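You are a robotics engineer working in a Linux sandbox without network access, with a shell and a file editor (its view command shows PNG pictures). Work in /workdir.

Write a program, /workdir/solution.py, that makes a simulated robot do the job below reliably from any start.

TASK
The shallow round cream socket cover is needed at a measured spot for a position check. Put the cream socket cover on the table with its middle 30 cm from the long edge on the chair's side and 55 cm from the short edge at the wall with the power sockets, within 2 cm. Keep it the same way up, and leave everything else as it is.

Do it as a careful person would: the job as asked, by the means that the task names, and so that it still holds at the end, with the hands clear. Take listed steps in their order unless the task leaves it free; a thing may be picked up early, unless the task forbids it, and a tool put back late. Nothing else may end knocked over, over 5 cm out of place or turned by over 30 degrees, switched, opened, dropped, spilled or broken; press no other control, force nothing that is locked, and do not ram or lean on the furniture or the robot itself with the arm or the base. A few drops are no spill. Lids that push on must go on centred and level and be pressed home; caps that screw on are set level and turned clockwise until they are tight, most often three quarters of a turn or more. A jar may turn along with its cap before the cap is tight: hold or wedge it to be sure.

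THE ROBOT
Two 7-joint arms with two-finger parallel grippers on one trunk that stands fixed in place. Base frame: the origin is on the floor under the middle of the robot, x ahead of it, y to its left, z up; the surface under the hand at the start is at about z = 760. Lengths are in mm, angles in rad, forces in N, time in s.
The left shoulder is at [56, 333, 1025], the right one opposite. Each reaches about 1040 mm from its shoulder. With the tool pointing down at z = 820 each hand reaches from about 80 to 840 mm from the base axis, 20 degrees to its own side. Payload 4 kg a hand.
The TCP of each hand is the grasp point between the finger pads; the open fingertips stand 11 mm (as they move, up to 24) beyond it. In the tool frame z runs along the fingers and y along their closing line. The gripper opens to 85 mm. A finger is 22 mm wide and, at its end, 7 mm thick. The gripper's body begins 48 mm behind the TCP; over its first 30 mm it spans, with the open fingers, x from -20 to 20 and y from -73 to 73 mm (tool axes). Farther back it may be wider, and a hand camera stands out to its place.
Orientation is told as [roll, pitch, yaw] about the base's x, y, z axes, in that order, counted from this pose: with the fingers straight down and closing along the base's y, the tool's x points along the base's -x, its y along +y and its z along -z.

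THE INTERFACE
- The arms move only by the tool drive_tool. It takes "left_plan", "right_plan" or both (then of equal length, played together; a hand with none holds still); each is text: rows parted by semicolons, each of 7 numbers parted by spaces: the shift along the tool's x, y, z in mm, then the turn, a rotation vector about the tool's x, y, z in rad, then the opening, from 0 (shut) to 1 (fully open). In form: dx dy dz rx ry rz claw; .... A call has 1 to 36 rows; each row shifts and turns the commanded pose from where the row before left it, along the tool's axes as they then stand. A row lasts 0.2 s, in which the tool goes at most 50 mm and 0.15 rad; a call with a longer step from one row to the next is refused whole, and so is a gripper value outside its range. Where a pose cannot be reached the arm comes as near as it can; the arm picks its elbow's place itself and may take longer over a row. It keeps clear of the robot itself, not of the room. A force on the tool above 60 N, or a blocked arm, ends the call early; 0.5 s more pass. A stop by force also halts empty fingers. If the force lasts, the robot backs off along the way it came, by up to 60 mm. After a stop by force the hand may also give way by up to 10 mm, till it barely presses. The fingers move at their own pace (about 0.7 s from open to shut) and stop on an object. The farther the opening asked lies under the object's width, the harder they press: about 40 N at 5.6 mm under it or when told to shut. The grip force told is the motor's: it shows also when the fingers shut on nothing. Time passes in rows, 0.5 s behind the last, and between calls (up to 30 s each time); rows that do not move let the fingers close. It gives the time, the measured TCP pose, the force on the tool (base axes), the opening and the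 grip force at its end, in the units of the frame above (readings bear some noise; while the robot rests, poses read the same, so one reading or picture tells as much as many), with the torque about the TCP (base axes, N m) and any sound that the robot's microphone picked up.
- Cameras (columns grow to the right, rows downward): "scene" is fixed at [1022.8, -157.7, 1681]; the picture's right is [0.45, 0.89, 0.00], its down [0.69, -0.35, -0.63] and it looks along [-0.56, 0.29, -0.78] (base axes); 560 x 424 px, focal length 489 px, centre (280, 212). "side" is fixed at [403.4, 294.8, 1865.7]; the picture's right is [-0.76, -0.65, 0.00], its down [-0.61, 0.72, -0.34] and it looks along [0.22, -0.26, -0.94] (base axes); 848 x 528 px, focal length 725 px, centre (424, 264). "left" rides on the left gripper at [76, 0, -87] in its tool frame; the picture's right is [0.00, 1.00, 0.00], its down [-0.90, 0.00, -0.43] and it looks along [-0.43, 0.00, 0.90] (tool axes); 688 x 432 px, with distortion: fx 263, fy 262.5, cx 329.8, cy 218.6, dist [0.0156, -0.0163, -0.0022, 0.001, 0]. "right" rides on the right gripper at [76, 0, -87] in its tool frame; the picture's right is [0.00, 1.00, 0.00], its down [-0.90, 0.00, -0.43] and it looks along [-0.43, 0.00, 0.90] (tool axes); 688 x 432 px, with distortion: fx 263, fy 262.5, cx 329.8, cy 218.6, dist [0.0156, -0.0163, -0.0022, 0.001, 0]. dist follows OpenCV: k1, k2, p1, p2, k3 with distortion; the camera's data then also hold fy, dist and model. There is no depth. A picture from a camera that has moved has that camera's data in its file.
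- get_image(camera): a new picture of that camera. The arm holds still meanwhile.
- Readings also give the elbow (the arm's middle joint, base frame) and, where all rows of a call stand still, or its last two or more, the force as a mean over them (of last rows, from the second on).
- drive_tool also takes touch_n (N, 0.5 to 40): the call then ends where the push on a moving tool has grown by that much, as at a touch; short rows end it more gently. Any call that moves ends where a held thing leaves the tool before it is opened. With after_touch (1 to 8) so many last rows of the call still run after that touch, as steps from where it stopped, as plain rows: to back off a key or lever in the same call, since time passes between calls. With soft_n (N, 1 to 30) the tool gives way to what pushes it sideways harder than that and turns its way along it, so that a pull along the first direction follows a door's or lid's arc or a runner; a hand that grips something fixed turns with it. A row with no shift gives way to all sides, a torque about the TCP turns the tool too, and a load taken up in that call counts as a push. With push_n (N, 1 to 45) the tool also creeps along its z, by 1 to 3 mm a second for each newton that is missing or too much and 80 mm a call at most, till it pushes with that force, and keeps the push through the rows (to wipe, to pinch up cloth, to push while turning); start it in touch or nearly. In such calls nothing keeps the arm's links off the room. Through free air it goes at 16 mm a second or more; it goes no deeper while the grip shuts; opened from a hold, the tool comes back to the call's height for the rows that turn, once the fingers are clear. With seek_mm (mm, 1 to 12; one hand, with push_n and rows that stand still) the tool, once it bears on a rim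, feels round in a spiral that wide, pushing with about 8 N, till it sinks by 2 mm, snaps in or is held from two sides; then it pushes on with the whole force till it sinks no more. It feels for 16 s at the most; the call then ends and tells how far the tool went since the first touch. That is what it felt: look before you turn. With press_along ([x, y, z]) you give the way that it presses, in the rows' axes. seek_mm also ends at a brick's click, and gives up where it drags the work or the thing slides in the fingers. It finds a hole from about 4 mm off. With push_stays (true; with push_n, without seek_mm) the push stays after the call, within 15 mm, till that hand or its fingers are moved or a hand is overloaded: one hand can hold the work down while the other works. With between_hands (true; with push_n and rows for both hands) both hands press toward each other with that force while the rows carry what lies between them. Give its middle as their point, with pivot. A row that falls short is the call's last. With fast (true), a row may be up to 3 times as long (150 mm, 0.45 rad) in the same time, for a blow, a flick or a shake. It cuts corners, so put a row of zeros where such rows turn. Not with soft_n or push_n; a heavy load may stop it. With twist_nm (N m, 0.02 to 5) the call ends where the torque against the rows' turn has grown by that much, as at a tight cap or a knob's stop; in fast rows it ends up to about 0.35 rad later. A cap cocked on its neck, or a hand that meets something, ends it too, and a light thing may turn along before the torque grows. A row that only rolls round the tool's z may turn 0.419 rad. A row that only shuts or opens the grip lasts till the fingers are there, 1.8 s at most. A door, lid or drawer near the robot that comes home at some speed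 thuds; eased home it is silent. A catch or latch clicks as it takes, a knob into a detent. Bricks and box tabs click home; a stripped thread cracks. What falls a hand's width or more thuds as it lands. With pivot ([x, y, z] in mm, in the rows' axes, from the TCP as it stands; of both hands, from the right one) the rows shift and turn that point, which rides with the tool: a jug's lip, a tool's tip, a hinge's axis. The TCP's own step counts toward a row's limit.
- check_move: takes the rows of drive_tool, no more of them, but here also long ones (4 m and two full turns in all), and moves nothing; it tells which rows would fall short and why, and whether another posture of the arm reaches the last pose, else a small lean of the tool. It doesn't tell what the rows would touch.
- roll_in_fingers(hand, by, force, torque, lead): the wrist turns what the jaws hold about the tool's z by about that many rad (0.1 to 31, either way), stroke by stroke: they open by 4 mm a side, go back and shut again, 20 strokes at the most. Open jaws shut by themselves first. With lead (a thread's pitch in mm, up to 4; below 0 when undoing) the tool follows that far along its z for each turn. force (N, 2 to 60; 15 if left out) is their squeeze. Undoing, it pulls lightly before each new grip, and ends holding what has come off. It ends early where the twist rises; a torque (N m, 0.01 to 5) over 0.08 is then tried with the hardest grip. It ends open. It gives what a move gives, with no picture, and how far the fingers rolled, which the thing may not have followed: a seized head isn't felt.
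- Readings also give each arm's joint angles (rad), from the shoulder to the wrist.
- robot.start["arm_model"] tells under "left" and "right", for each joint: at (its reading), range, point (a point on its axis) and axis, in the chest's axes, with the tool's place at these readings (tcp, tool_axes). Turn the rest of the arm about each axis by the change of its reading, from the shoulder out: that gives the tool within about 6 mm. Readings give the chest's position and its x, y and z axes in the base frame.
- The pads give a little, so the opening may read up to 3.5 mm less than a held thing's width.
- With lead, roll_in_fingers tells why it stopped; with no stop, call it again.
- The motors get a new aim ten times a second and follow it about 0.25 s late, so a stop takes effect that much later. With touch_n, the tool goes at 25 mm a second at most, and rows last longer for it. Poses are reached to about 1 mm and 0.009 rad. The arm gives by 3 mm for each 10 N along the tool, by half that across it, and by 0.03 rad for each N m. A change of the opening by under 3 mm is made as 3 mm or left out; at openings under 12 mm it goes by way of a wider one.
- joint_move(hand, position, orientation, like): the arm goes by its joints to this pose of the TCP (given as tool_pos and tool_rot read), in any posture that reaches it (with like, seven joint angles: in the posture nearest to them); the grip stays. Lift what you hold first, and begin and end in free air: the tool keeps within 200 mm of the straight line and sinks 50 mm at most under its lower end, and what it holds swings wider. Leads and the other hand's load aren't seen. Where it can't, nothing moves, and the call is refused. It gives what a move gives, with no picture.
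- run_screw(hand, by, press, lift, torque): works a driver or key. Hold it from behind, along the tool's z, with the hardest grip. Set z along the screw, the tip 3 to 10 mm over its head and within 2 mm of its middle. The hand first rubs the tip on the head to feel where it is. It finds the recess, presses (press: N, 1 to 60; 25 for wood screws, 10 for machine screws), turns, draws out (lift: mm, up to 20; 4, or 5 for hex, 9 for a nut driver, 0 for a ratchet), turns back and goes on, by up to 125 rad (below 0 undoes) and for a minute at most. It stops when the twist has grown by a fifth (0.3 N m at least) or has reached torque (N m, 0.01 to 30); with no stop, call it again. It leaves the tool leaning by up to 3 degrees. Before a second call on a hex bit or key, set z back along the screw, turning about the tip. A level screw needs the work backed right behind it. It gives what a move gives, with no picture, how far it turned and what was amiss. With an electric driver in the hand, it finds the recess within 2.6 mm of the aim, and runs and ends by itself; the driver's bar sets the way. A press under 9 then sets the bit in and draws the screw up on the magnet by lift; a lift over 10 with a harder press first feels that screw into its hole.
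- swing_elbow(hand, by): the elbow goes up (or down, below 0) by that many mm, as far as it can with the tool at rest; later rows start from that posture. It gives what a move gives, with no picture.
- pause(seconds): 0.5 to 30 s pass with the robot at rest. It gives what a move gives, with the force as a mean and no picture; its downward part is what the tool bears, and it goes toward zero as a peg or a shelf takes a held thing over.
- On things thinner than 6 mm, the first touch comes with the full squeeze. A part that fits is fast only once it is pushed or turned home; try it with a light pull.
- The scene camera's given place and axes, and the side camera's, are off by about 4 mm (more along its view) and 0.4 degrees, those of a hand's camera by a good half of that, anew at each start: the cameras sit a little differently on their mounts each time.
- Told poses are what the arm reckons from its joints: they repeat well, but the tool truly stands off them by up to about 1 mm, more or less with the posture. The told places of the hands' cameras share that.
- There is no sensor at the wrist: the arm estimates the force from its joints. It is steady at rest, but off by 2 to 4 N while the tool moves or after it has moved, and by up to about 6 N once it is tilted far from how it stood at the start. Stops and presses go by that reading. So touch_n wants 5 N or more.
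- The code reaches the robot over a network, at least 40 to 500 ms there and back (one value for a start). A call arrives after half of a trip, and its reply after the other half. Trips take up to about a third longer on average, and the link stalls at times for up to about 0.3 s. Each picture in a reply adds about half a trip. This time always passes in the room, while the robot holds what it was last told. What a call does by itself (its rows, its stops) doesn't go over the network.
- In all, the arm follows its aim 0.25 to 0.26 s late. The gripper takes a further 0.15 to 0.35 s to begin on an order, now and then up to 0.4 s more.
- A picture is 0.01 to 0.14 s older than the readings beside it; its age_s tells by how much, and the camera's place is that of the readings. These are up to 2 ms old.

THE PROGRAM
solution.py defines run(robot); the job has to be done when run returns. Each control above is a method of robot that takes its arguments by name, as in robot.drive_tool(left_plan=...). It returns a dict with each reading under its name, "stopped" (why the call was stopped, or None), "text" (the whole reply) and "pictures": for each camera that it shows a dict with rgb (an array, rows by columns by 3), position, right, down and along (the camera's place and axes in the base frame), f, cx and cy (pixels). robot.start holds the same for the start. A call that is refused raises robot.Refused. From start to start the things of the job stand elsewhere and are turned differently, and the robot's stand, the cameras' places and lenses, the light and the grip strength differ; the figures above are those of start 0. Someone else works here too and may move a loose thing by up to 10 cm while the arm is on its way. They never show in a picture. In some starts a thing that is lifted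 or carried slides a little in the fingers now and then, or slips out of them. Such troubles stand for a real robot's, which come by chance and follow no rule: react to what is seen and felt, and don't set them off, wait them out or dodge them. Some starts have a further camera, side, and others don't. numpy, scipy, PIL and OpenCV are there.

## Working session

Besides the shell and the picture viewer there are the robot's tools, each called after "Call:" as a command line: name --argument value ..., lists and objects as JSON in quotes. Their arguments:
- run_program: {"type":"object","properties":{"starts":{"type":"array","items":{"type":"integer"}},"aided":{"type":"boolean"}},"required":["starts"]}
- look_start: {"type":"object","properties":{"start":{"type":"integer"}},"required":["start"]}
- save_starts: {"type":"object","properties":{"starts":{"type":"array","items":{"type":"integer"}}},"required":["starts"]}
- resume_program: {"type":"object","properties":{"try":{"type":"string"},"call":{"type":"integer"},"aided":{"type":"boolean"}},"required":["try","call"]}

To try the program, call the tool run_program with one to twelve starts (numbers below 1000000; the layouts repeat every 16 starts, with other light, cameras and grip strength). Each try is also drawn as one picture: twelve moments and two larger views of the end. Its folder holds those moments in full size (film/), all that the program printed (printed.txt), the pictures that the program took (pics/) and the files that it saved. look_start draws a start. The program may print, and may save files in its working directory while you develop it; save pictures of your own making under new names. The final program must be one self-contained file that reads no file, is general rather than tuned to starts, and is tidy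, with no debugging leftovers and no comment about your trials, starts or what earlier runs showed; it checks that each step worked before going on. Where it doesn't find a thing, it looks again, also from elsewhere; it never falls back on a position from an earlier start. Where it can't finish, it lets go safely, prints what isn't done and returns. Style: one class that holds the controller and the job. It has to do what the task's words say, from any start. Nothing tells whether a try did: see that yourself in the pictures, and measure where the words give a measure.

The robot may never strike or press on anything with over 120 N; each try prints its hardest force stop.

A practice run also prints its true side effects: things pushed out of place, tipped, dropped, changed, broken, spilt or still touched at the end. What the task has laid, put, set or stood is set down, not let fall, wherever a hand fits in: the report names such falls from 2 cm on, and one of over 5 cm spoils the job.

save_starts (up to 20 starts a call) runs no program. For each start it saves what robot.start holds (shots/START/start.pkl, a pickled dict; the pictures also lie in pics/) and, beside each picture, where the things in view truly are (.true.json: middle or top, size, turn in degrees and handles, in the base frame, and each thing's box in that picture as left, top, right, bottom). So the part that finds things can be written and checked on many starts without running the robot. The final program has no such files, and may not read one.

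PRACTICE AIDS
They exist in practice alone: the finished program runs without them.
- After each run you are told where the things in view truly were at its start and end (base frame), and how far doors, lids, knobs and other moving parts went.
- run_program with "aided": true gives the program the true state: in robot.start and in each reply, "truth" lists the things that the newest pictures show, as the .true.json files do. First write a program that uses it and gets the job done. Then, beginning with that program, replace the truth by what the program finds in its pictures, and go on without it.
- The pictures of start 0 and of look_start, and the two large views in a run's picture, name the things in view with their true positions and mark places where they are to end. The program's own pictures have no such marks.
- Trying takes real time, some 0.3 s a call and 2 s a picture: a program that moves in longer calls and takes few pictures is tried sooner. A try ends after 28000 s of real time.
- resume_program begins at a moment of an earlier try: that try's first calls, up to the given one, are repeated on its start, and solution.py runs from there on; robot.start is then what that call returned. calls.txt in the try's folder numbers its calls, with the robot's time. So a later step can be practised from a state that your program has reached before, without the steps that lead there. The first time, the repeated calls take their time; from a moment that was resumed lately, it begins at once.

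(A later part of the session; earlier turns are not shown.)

```bash
cd /workdir && md5sum solution.py dev/core.py && wc -l solution.py && cat solution.py
```

```text
de47c0a3c03a485c400c8c1c8fc96614  solution.py
de47c0a3c03a485c400c8c1c8fc96614  dev/core.py
627 solution.py
"""Put the cream socket cover 30 cm from the table's near edge and 55 cm from its wall edge.

The hand cameras measure the two edges, find the cover and map what else is on the table.
The cover is carried round the other things, over bare wood. Where one arm cannot reach the
whole way, it sets the cover down and the other arm takes it on.
Lengths are in mm and angles in rad, in the base frame unless said otherwise.
"""
import cv2
import numpy as np
from scipy import ndimage, sparse
from scipy.sparse.csgraph import dijkstra
from scipy.spatial.transform import Rotation

# The job.
TABLE = 760.0
FROM_EDGES = np.array([300.0, 550.0])
TOLERANCE, TOLERANCE_AFTER_CORRECTING = 8.0, 11.0
ATTEMPTS = 16

# The cover: a barrel, as (height, radius), with two pin holes in its recessed floor.
PROFILE = np.array([(3, 25.5), (7, 27.7), (12, 28.5), (17, 27.7), (22, 25.5), (26, 23.0)])
WAIST, RADIUS = 12.0, 28.5
RIM_RADII = np.array([21.0, 23.0, 25.0])
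CIRCLE = np.array([(np.cos(turn), np.sin(turn)) for turn in np.radians(np.arange(0, 360, 5))])
HOLE_HEIGHT, HOLE_RADIUS, HOLE_ANGLE = 14.0, 13.2, 0.88

# The robot. Hand shapes are spheres (x, y, z, radius) in the tool frame.
SIDES = {"left": 1, "right": -1}
UPPER_ARM, FOREARM, WRIST_TO_TCP = 421.0, 314.0, 309.0
FINGERS = [(x, s * y, z, r) for s in (-1, 1)
           for x, y, z, r in ((-6, 42, 12, 6), (6, 42, 12, 6), (0, 42, -5, 11), (0, 48, -25, 15))]
PALM = [(0, -53, -55, 20), (0, 53, -55, 20), (76, -20, -87, 22), (76, 20, -87, 22),
        (0, 0, -100, 42), (0, 0, -170, 45), (0, 0, -240, 45)]
FINGER_ROW = 255
OPEN, AJAR, SHUT = 1.0, 0.88, 0.0

# Ways of looking, holding and carrying.
LOOK_LEAN, LOOK_Z, PARK_Z = np.radians(25), 1010.0, 1080.0
LEANS = np.radians([0, 10, 20, 30, 40])
HEADINGS = np.radians(np.arange(-150, 151, 7.5))
GRIP_Z, GRIP_OFFSET = TABLE + 21.0, 2.0
EASY_REACH = 760.0
CARRY, LOW, HOVER, HIGH = 30.0, 45.0, 85.0, 205.0
UP = np.array([0.0, 0.0, 1.0])

# The map.
CELL = 5.0
LEVELS = np.arange(0.0, 91.0, 6.0)
LAYERS = np.arange(0.0, 301.0, 10.0)
CHAIR_HEIGHT = 240.0


class CoverJob:
    """Drives the two arms and does the job."""

    def __init__(self, robot):
        self.robot = robot
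        self.state = robot.start
        chest, axes = (np.array(robot.start[key]) for key in ("chest position", "chest axes"))
        self.shoulder = {hand: chest + robot.start["arm_model"][hand]["point"][1] @ axes
                         for hand in SIDES}
        self.reach = dict.fromkeys(SIDES, 712.0)
        self.views, self.snags = [], []
        self.normals = self.corner = self.goal = self.cover = None
        self.holder = None

    # ------------------------------------------------------------------ the job

    def run(self):
        try:
            for hand in SIDES:
                self.unfold(hand)
            self.find_table()
            self.search()
            self.survey()
            self.deliver()
        except (RuntimeError, self.robot.Refused) as problem:
            print(f"Not done: the cover is not confirmed at its spot, because {problem}.")
            self.withdraw()

    def find_table(self):
        """Find the table's corner, from elsewhere if need be, and measure it from close by."""
        for hand in SIDES:
            self.look(hand)
        spots = [(520, -300), (620, -480), (450, -480)]
        while not self.measure_table():
            if not spots:
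                raise RuntimeError("the table's edges cannot be seen")
            self.look_down("right", spots.pop(0))
        self.look_down("right", self.corner + (130, 260))
        self.park("right")
        self.measure_table()

    def search(self):
        """Find the cover from the parked hands, or else from all over the table."""
        for hand in SIDES:
            self.park(hand)
            if self.update_cover(self.look(hand)):
                return
        for hand, side in SIDES.items():
            for x, y in ((720, 330), (800, 150), (650, 50), (480, 150), (550, 380), (750, 520)):
                found = self.update_cover(self.look_down(hand, (x, max(side * y, self.corner[1] + 260))))
                if found:
                    break
            self.park(hand)
            if found:
                return
        raise RuntimeError("it cannot be seen standing the right way up")

    def survey(self):
        """Look straight down on the stretch of table between the cover and the goal."""
        low, high = sorted((self.goal[1], self.cover[1]))
        stations = np.linspace(low - 60, high + 60, int((high - low + 120) / 230) + 2)
        near, far = self.corner[0] + 90, max(self.goal[0], self.cover[0])
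        for hand, side in SIDES.items():
            own = sorted((y for y in stations if (y > 0) == (side > 0)), key=abs)
            for spot in [(far, y) for y in own[::-1]] + [(near, y) for y in own]:
                self.look_down(hand, spot)
            self.park(hand)
        self.measure_table()
        print(f"Table corner {self.corner.round()}, goal {self.goal.round()}, cover {self.cover.round()}.")

    def deliver(self):
        """Move the cover, leg by leg, until it is seen at the goal with the hands clear."""
        for _ in range(ATTEMPTS):
            correcting = np.linalg.norm(self.cover - self.goal) < 2 * TOLERANCE
            hand, lean, way = self.plan_leg()
            if self.pick_up(hand, lean, *way[0]):
                self.carry(hand, lean, way)
            self.let_go(hand)
            self.find_again(hand)
            tolerance = TOLERANCE_AFTER_CORRECTING if correcting else TOLERANCE
            if np.linalg.norm(self.cover - self.goal) < tolerance and self.confirm(hand):
                return
            print(f"The cover is at {self.cover.round()}.")
        raise RuntimeError(f"it was still off after {ATTEMPTS} attempts")

    def find_again(self, hand):
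        """Find the cover near where it was: from where the hand is, then from above, then anywhere."""
        seen = self.update_cover(self.look(hand), self.cover)
        self.rise(hand, HIGH)
        for shift in ((-40, 0), (-100, 60)):
            seen = seen or self.update_cover(self.look_down(hand, self.cover + shift), self.cover)
        if not seen:
            self.park(hand)
            self.search()

    def confirm(self, hand):
        """Clear the hand away and see that the cover has stayed where it was put."""
        placed = self.cover
        seen = self.update_cover(self.look_down(hand, placed - (60, 0)), placed)
        self.park(hand)
        if not seen:
            self.search()
        if np.linalg.norm(self.cover - placed) > 15:
            return False
        edge, wall = self.normals @ (placed - self.corner)
        print(f"Done: the cover stands {edge:.0f} mm from the long edge and {wall:.0f} mm from the short edge.")
        return True

    def pick_up(self, hand, lean, point, heading):
        """Close in on the cover, checking its place on the way, and grip it. True if it is held."""
        for other in SIDES:
            if other != hand or self.twisted(other):
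                self.park(other)
        sightings = 0
        for height in (HIGH, HOVER, LOW):
            position, axes = self.grip_pose(np.append(self.cover, GRIP_Z + height), heading, lean)
            if height == HIGH:
                self.travel(hand, self.within_reach(hand, position, axes), axes, AJAR)
            elif self.drive(hand, [(position, axes)], AJAR, stride=height / 2):
                print("The hand did not get down to the cover.")
                return False
            sightings += self.update_cover(self.look(hand), self.cover)
            if np.linalg.norm(self.cover - point[:2]) > 12 or (height != HIGH and not sightings):
                print("The cover is not where it was.")
                return False
        position, axes = self.grip_pose(np.append(self.cover, GRIP_Z), heading, lean)
        self.drive(hand, [(position, axes)], AJAR, touch_n=8)
        if np.linalg.norm(self.pose(hand)[0] - position) > 5:
            touched = self.state["stopped"]
            print("The hand touched something." if touched else "The arm fell short.")
            self.reach[hand] -= 0 if touched else 10
            self.snags.append((self.cover, lean, heading))
            return False
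        aimed = self.cover
        if self.update_cover(self.look(hand), aimed) and np.linalg.norm(self.cover - aimed) > 6:
            print("The cover is not between the fingers.")
            return False
        self.set_claw(hand, SHUT)
        if not self.holds(hand):
            print("The grip missed the cover.")
            return False
        self.holder = hand
        return True

    def carry(self, hand, lean, way):
        """Take the cover along the way and set it down at its end, or else as far along as will do."""
        poses = [self.grip_pose(point, heading, lean) for point, heading in way]
        position, axes = self.pose(hand)
        poses[0] = (np.append(position[:2], poses[0][0][2]), axes)
        stopped = self.drive(hand, poses[:1], SHUT, stride=15)
        if not stopped and self.holds(hand):
            stopped = self.drive(hand, poses[1:], SHUT, stride=25)
        if stopped:
            print(f"The carry ended early: {stopped}")
            reached = np.argmin([np.linalg.norm(position - self.pose(hand)[0]) for position, _ in poses])
            poses = poses[:max(reached, 1)]
        for index in reversed(range(len(poses))):
            if not self.holds(hand):
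                print("The cover slipped out.")
                break
            if index < len(way) - 1:
                self.drive(hand, poses[index:index + 2][::-1], SHUT, stride=25)
            free = index in (0, len(way) - 1) or way[index][0][2] <= GRIP_Z + CARRY
            if free and self.set_down(hand, poses[index][0][:2]):
                break
        else:
            raise RuntimeError("it could not be set down anywhere on its way")
        self.cover = self.pose(hand)[0][:2]
        self.holder = None

    def set_down(self, hand, xy):
        """Lower the held cover until the table bears it. False if it is still held higher up."""
        position, axes = self.pose(hand)
        self.drive(hand, [(np.append(xy, max(position[2] - 15, GRIP_Z + 16)), axes)], SHUT, stride=15)
        touched = False
        for touch in (6, 9, 12):
            if not self.holds(hand) or self.pose(hand)[0][2] < GRIP_Z + 7:
                break
            self.drive(hand, [(np.append(xy, GRIP_Z - 2), axes)], SHUT, touch_n=touch)
            touched = touched or bool(self.state["stopped"])
        return not self.holds(hand) or self.pose(hand)[0][2] < GRIP_Z + (17 if touched else 7)

    def let_go(self, hand):
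        self.set_claw(hand, AJAR)
        self.rise(hand, HOVER)

    def withdraw(self):
        """Put down what is held and lift both hands clear."""
        for hand in SIDES:
            try:
                if self.holder == hand:
                    self.set_down(hand, self.pose(hand)[0][:2])
                self.let_go(hand)
                self.rise(hand, HIGH)
            except (RuntimeError, self.robot.Refused) as problem:
                print(f"The {hand} hand could not be cleared: {problem}.")

    # ------------------------------------------------------------------ moving

    @staticmethod
    def attitude(heading, lean):
        """Tool axes with the fingers leaning toward a heading, and the camera on that side."""
        return Rotation.from_euler("ZYX", [heading, -lean, np.pi]).as_matrix()

    def grip_pose(self, point, heading, lean):
        """The tool's pose for a cover at a point; at GRIP_Z the shut fingertips just meet the table."""
        axes = self.attitude(heading, lean)
        return point + GRIP_OFFSET * axes[:, 0], axes

    def pose(self, hand):
        turn = Rotation.from_euler("xyz", self.state[f"{hand}_tool_rot"]).as_matrix()
        return np.array(self.state[f"{hand}_tool_pos"]), turn * (-1, 1, -1)

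    def holds(self, hand):
        return -9 < self.state[f"{hand}_gripper_width"] - 2 * RADIUS < 3

    def within_reach(self, hand, position, axes):
        """The position, drawn level toward the shoulder as far as the arm's length requires."""
        wrist = position - WRIST_TO_TCP * axes[:, 2] - self.shoulder[hand]
        span = np.sqrt(self.reach[hand] ** 2 - wrist[2] ** 2)
        excess = max(0.0, 1 - span / np.linalg.norm(wrist[:2]))
        return position - excess * np.append(wrist[:2], 0)

    def drive(self, hand, poses, claw, stride=45.0, **options):
        """Go straight from pose to pose. Returns why the hand did not arrive, or None."""
        position, axes = self.pose(hand)
        rows, aims = [], []
        for goal, goal_axes in poses:
            turn = Rotation.from_matrix(axes.T @ goal_axes).as_rotvec()
            count = int(max(np.linalg.norm(goal - position) / stride, np.linalg.norm(turn) / 0.14)) + 1
            for _ in range(count):
                row = [*(axes.T @ (goal - position) / count), *(turn / count), claw]
                rows.append(" ".join(f"{value:.4f}" for value in row))
                axes = axes @ Rotation.from_rotvec(turn / count).as_matrix()
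            aims.extend(np.linspace(position, goal, count + 1)[1:])
            position = goal
        for first in range(0, len(rows), 36):
            call = slice(first, first + 36)
            self.state = self.robot.drive_tool(**{f"{hand}_plan": ";".join(rows[call])}, **options)
            if self.state["stopped"]:
                return self.state["stopped"]
            if np.linalg.norm(self.pose(hand)[0] - aims[call][-1]) > 9:
                return "the arm fell short"
        return None

    def travel(self, hand, position, axes, claw=OPEN):
        """Move the empty hand through free air, as near to a pose as the arm allows."""
        self.drive(hand, [(position, axes)], claw)
        if self.state["stopped"]:
            raise RuntimeError(f"the {hand} arm was stopped ({self.state['stopped']})")

    def set_claw(self, hand, claw):
        self.state = self.robot.drive_tool(**{f"{hand}_plan": f"0 0 0 0 0 0 {claw}"})

    def rise(self, hand, height):
        """Bring the open hand up to a height over the gripping level, if it is below that."""
        position, axes = self.pose(hand)
        if position[2] < GRIP_Z + height - 10:
            position[2] = GRIP_Z + height
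            if height > HOVER:
                position = self.within_reach(hand, position, axes)
            self.travel(hand, position, axes, AJAR)
        if self.pose(hand)[0][2] < GRIP_Z + height / 2:
            raise RuntimeError(f"the {hand} hand could not be raised")

    def twisted(self, hand):
        """Whether the shoulder, upper arm or forearm has rolled so far that it may run to its end."""
        return np.abs(self.state[f"{hand}_joint angles"][0:5:2]).max() > 1.2
< truncated lines 325-379 >
...                    cv2.getStructuringElement(cv2.MORPH_ELLIPSE, (7, 7)))
        pale = (np.clip((-warmth - 0.15) / 0.25, 0, 1) * np.clip((light - 0.4) / 0.15, 0, 1)
                * (warmth > -1.1) * (redness > -0.45))
        view.update(wood=wood.astype(np.float32), pale=pale, warmth=warmth, grey=np.log(rgb.mean(2)),
                    tint=(red - blue) / max(1.0, np.median((red - blue)[table])))
        return view

    @staticmethod
    def project(view, xy, height):
        """Pixel columns and rows of points at a height over the table; NaN outside the lens's field."""
        z = np.broadcast_to(TABLE + height, xy.shape[:-1])
        rays = np.concatenate([xy, z[..., None]], -1) - view["position"]
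        depth = rays @ view["along"]
        depth = np.where(depth > 1, depth, np.nan)
        x, y = rays @ view["right"] / depth, rays @ view["down"] / depth
        k1, k2, p1, p2, k3 = view["dist"]
        r2 = x * x + y * y
        gain = np.where(r2 < 3, 1 + r2 * (k1 + r2 * (k2 + r2 * k3)), np.nan)
        return (view["cx"] - 0.5 + view["f"] * (x * gain + 2 * p1 * x * y + p2 * (r2 + 2 * x * x)),
                view["cy"] - 0.5 + view["fy"] * (y * gain + p1 * (r2 + 2 * y * y) + 2 * p2 * x * y))

    def sample(self, view, layer, xy, height, outside=0.0):
        maps = (np.nan_to_num(m, nan=-9).astype(np.float32) for m in self.project(view, xy, height))
        return cv2.remap(layer, *maps, cv2.INTER_LINEAR, borderValue=outside)

    @staticmethod
    def lattice(low, high, step):
        return np.stack(np.meshgrid(*(np.arange(a, b, step) for a, b in zip(low, high)), indexing="ij"), -1)

    def field_of(self, view):
        """A millimetre lattice over the part of the table that a view shows well."""
        eye = np.asarray(view["position"])
        span = 1.25 * (eye[2] - TABLE)
        return self.lattice(eye[:2] - span, eye[:2] + span, 1.0)

    def edge_points(self, view):
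        """Where the wood begins, scanning away from the robot and scanning away from the wall."""
        grid = self.field_of(view)
        tint = self.sample(view, view["tint"], grid, 0, np.nan)
        wood = self.sample(view, view["wood"], grid, 0)
        found = []
        for axis in (0, 1):
            step = 5 * np.nan_to_num(ndimage.gaussian_filter(tint, 2, order=(1 - axis, axis)))
            behind = np.roll(ndimage.uniform_filter1d(wood, 20, axis), -16, axis)
            peak = (step > 0.15) & (step == ndimage.maximum_filter1d(step, 21, axis)) & (behind > 0.9)
            found.append(grid[peak])
        return found

    @staticmethod
    def best_line(points, normal):
        """The points on the best-filled line with this normal."""
        if not len(points):
            return points
        offsets = points @ normal
        ordered = np.sort(offsets)
        counts = np.searchsorted(ordered, ordered + 6) - np.arange(len(ordered))
        return points[np.abs(offsets - ordered[counts.argmax()] - 3) < 6]

    def measure_table(self):
        """Fit the near edge and, square to it, the wall edge, and set the goal. True if both are seen."""
        for view in self.views:
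            if "edges" not in view:
                view["edges"] = self.edge_points(view)
        near, wall = (np.vstack([view["edges"][axis] for view in self.views]) for axis in (0, 1))
        angles = np.radians(np.arange(-15, 15, 0.5))
        near = max((self.best_line(near, (np.cos(angle), np.sin(angle))) for angle in angles), key=len)
        if len(near) < 300:
            return False
        angle = -np.arctan(np.polyfit(near[:, 1], near[:, 0], 1)[0])
        normals = np.array([[np.cos(angle), np.sin(angle)], [-np.sin(angle), np.cos(angle)]])
        wall = self.best_line(wall[wall[:, 1] < self.shoulder["right"][1]], normals[1])
        if len(wall) < 250:
            return False
        self.normals = normals
        self.corner = [near.mean(0) @ normals[0], wall.mean(0) @ normals[1]] @ normals
        self.goal = self.corner + FROM_EDGES @ normals
        return True

    def pin_holes(self, view, grid):
        """How clearly two dark dots lie about each lattice point as the pin holes do about the middle."""
        grey = self.sample(view, view["grey"], grid, HOLE_HEIGHT)
        xx, yy, xy = (ndimage.gaussian_filter(grey, 1.7, order=order) for order in ((2, 0), (0, 2), (1, 1)))
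        dots = 1.7 ** 2 * ((xx + yy) / 2 - np.hypot((xx - yy) / 2, xy))
        dots = cv2.dilate(dots, np.ones((3, 3), np.uint8))
        score = np.zeros_like(dots)
        for turn in np.radians(np.arange(0, 360, 8)):
            pair = (np.roll(dots, (round(HOLE_RADIUS * np.cos(a)), round(HOLE_RADIUS * np.sin(a))), (0, 1))
                    for a in (turn - HOLE_ANGLE, turn + HOLE_ANGLE))
            score = np.maximum(score, np.minimum(*pair))
        return score

    def fit_outline(self, view, middle):
        """Fit the barrel's silhouette. Returns its middle and the share of the outline that agrees."""
        eye = np.asarray(view["position"])
        terms = np.c_[CIRCLE, np.ones(len(CIRCLE))]
        scale = (eye[2] - TABLE - WAIST) / (eye[2] - TABLE - PROFILE[:, 0])
        radii = PROFILE[:, 1] * scale
        for band in (7, 4, 4):
            centres = eye[:2] + np.outer(scale, middle - eye[:2])
            outermost = np.argmax(CIRCLE @ centres.T + radii, 1)
            offsets = np.arange(-band - 1.5, band + 1.6, 0.5)
            rays = centres[outermost, None] + (radii[outermost, None] + offsets)[..., None] * CIRCLE[:, None]
            warmth, grey = (self.sample(view, view[key], rays, WAIST, np.nan) for key in ("warmth", "grey"))
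            step = np.nan_to_num(warmth[:, 6:] - warmth[:, :-6] + 0.3 * np.clip(grey[:, :-6] - grey[:, 6:], 0, 0.3))
            miss = offsets[3:-3][step.argmax(1)]
            clear = (step.max(1) > 0.06) & (np.abs(miss) < band)
            if clear.sum() < 20:
                return middle, 0.0
            weights = clear * 1.0
            for _ in range(8):
                fit = np.linalg.lstsq(terms * weights[:, None], miss * weights, rcond=None)[0]
                errors = miss - terms @ fit
                weights = clear / (1 + (errors / 1.5) ** 2)
            middle = middle + fit[:2]
        return middle, np.mean(clear & (np.abs(errors) < 1.5)) * (abs(fit[2]) < 2.5)

    def update_cover(self, view, near=None):
        """Look for a pale disc with pin holes and the cover's outline; keep its place if there is one."""
        grid = self.field_of(view) if near is None else self.lattice(near - 170, near + 170, 1.0)
        pale = self.sample(view, view["pale"], grid, WAIST)
        radius = np.hypot(*np.mgrid[-40:41, -40:41])
        disc, ring = (cv2.filter2D(pale, -1, mask / mask.sum())
                      for mask in (radius < 25, (radius > 33) & (radius < 40)))
        score = np.minimum(self.pin_holes(view, grid) / 0.12, 1) * (disc - 0.5 * ring) * (disc > 0.6)
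        peaks = (score > 0.15) & (score == ndimage.maximum_filter(score, 15))
        fits = [self.fit_outline(view, peak) for peak in grid[peaks][np.argsort(-score[peaks])[:20]]]
        cream = [fit for fit in fits
                 if self.sample(view, view["pale"], fit[0] + RIM_RADII[:, None, None] * CIRCLE, 20).mean() > 0.68]
        middle, agreement = max(cream, key=lambda fit: fit[1], default=(None, 0.0))
        if agreement < 0.66:
            return False
        self.cover = view["cover"] = middle
        return True

    # ------------------------------------------------------------------ planning

    def relief(self, grid):
        """Heights of all but the cover: space is empty where some view sees bare wood through it."""
        empty = np.zeros((len(LEVELS), *grid.shape[:2]), bool)
        blocked = np.zeros(empty.shape, int)
        for view in self.views:
            wood = view["wood"].copy()
            if view["cover"] is not None:
                rim = view["cover"] + (RADIUS + 7) * CIRCLE
                outline = np.vstack([np.stack(self.project(view, rim, height), 1) for height in (0, 28)])
                if np.isfinite(outline).all():
                    cv2.fillConvexPoly(wood, cv2.convexHull(outline.astype(np.int32)), 1)
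            votes = 2 * cv2.erode(wood, np.ones((5, 5), np.uint8)) - 1
            votes[FINGER_ROW:] = np.maximum(votes[FINGER_ROW:], 0)
            for index, level in enumerate(LEVELS):
                vote = self.sample(view, votes, grid, level)
                empty[index] |= vote > 0.5
                blocked[index] += vote < -0.5
        solid = ~np.logical_or.accumulate(empty) | (~empty & (blocked > 1))
        return (solid * (LEVELS + LEVELS[1])[:, None, None]).max(0)

    def find_route(self, grid, heights, on_table):
        """Grip points from the cover to the goal, wide of things and edges and within easy reach."""
        room = ndimage.distance_transform_edt((heights == 0) & on_table) * CELL - RADIUS
        stretch = np.min([np.linalg.norm(grid - shoulder[:2], axis=-1) for shoulder in self.shoulder.values()], 0)
        toll = (1 + (40 / np.maximum(room, 2)) ** 2 + (np.maximum(stretch - EASY_REACH, 0) / 20) ** 2
                + 1e5 * ~on_table).ravel()
        cells = np.arange(toll.size).reshape(heights.shape)
        links = [(cells[1:], cells[:-1], 1), (cells[:, 1:], cells[:, :-1], 1),
                 (cells[1:, 1:], cells[:-1, :-1], 2 ** 0.5), (cells[1:, :-1], cells[:-1, 1:], 2 ** 0.5)]
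        graph = sum(sparse.csr_matrix(((toll[a] + toll[b]).ravel() * length, (a.ravel(), b.ravel())),
                                      (toll.size, toll.size)) for a, b, length in links)
        spots = grid.reshape(-1, 2)
        cell, last = (np.linalg.norm(spots - end, axis=1).argmin() for end in (self.cover, self.goal))
        onward = dijkstra(graph, directed=False, indices=last, return_predecessors=True)[1]
        path = [self.cover]
        while cell != last:
            cell = onward[cell]
            path.append(spots[cell])
        path = np.pad(path + [self.goal], ((12, 12), (0, 0)), "reflect", reflect_type="odd")
        path = ndimage.gaussian_filter1d(path, 3, axis=0)[12:-12]
        run = np.append(0, np.cumsum(np.linalg.norm(np.diff(path, axis=0), axis=1)))
        marks = np.linspace(0, run[-1], int(run[-1] / 20) + 2)
        route = np.stack([np.interp(marks, run, path[:, axis]) for axis in (0, 1)], 1)
        under = [heights.ravel()[np.linalg.norm(spots - spot, axis=1) < RADIUS].max(initial=0) for spot in route]
        return np.c_[route, GRIP_Z + CARRY + ndimage.maximum_filter1d(under, 3)]

    def pose_costs(self, hand, lean, points, grid, gaps):
        """For each grip point and heading: how crowded the hand is and how awkward the arm."""
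        axes = np.array([self.attitude(heading, lean) for heading in HEADINGS])
        tcp = points[:, None] + GRIP_OFFSET * axes[:, :, 0]
        spheres = np.array(FINGERS + PALM, float)
        centres = tcp[:, :, None] + np.einsum("hij,sj->hsi", axes, spheres[:, :3])
        index = (centres - (*grid[0, 0], TABLE)) / (CELL, CELL, LAYERS[1])
        gap = ndimage.map_coordinates(gaps, np.moveaxis(index, -1, 0), order=1, mode="nearest") - spheres[:, 3]
        crowding = (np.maximum(25 - gap, 0) / 10) ** 2 @ ([1.0] * len(FINGERS) + [0.3] * len(PALM))

        wrist = tcp - WRIST_TO_TCP * axes[:, :, 2] - self.shoulder[hand]
        length = np.linalg.norm(wrist, axis=-1)
        swivel = HEADINGS - np.arctan2(wrist[..., 1], wrist[..., 0])
        forearm_dip = (np.arccos(np.clip((length ** 2 + FOREARM ** 2 - UPPER_ARM ** 2) / (2 * length * FOREARM), -1, 1))
                       - np.arcsin(wrist[..., 2] / length))
        wrist_bend = np.arctan2(np.cos(lean), np.sin(lean) * np.cos(swivel)) - forearm_dip
        awkward = (np.maximum(0.35 - wrist_bend, 0) / 0.1) ** 2 + 0.1 * swivel ** 2 + 2 * lean ** 2
        hovering = np.linalg.norm(wrist + (GRIP_Z + HOVER - points[:, 2, None, None]) * UP, axis=-1)
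        possible = (hovering < self.reach[hand]) & (length > 300) & (np.abs(swivel) < 1.9)
        return np.where(possible, crowding + awkward, np.inf)

    @staticmethod
    def sweep(carrying, handling):
        """Least cost of arriving at each point and heading, turning by one heading a point at most."""
        totals = [handling[0]]
        for cost in carrying[1:]:
            before = np.pad(totals[-1], 1, constant_values=np.inf)
            totals.append(cost + np.minimum(before[1:-1], np.minimum(before[:-2], before[2:]) + 0.1))
        return np.array(totals)

    def plan_leg(self):
        """Choose the hand, its lean and its way, as (grip point, heading), to the goal or to a hand-over."""
        grid = self.lattice(self.corner + (-150, -20), self.corner + (700, 1600), CELL)
        inside = ((grid - self.corner) @ self.normals.T).min(-1)
        heights = np.where(inside > 15, self.relief(grid), 0)
        route = self.find_route(grid, heights, inside > 0)
        solid = np.where(inside < -15, CHAIR_HEIGHT, heights)[..., None] > LAYERS
        spacing = (CELL, CELL, LAYERS[1])
        gaps = ndimage.distance_transform_edt(~solid, spacing) - ndimage.distance_transform_edt(solid, spacing)

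        resting = np.c_[route[:, :2], np.full(len(route), GRIP_Z)]
        over_things = route[:, 2, None] > GRIP_Z + CARRY
        legs, remainder = {}, np.full(len(route), np.inf)
        for hand in SIDES:
            for lean in LEANS:
                carrying = self.pose_costs(hand, lean, route, grid, gaps)
                handling = 10 * self.pose_costs(hand, lean, resting, grid, gaps) + 1e4 * over_things
                for spot, failed_lean, heading in self.snags:
                    if failed_lean == lean and np.linalg.norm(spot - self.cover) < 10:
                        handling[0] += 300 * (np.abs(HEADINGS - heading) < 0.2)
                legs[hand, lean] = self.sweep(carrying, handling), handling
                second_leg = self.sweep(carrying[::-1], handling[::-1])[::-1] + handling
                remainder = np.minimum(remainder, second_leg.min(1))
        remainder = np.minimum(remainder + 40, 1e5 * np.arange(len(route), 0, -1))
        remainder[0], remainder[-1] = np.inf, 0
        costs = {leg: totals + handling + remainder[:, None] for leg, (totals, handling) in legs.items()}
        hand, lean = min(costs, key=lambda leg: costs[leg].min())
        if not np.isfinite(costs[hand, lean].min()):
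            raise RuntimeError("neither hand can reach it")

        end, choice = np.unravel_index(costs[hand, lean].argmin(), costs[hand, lean].shape)
        choices = [choice]
        for totals in legs[hand, lean][0][end - 1::-1]:
            change = np.abs(np.arange(len(HEADINGS)) - choices[0])
            choices.insert(0, np.where(change <= 1, totals + 0.1 * change, np.inf).argmin())
        print(f"The {hand} hand takes the cover to {route[end, :2].round()}.")
        return hand, lean, list(zip(route, HEADINGS[choices]))


def run(robot):
    CoverJob(robot).run()
```

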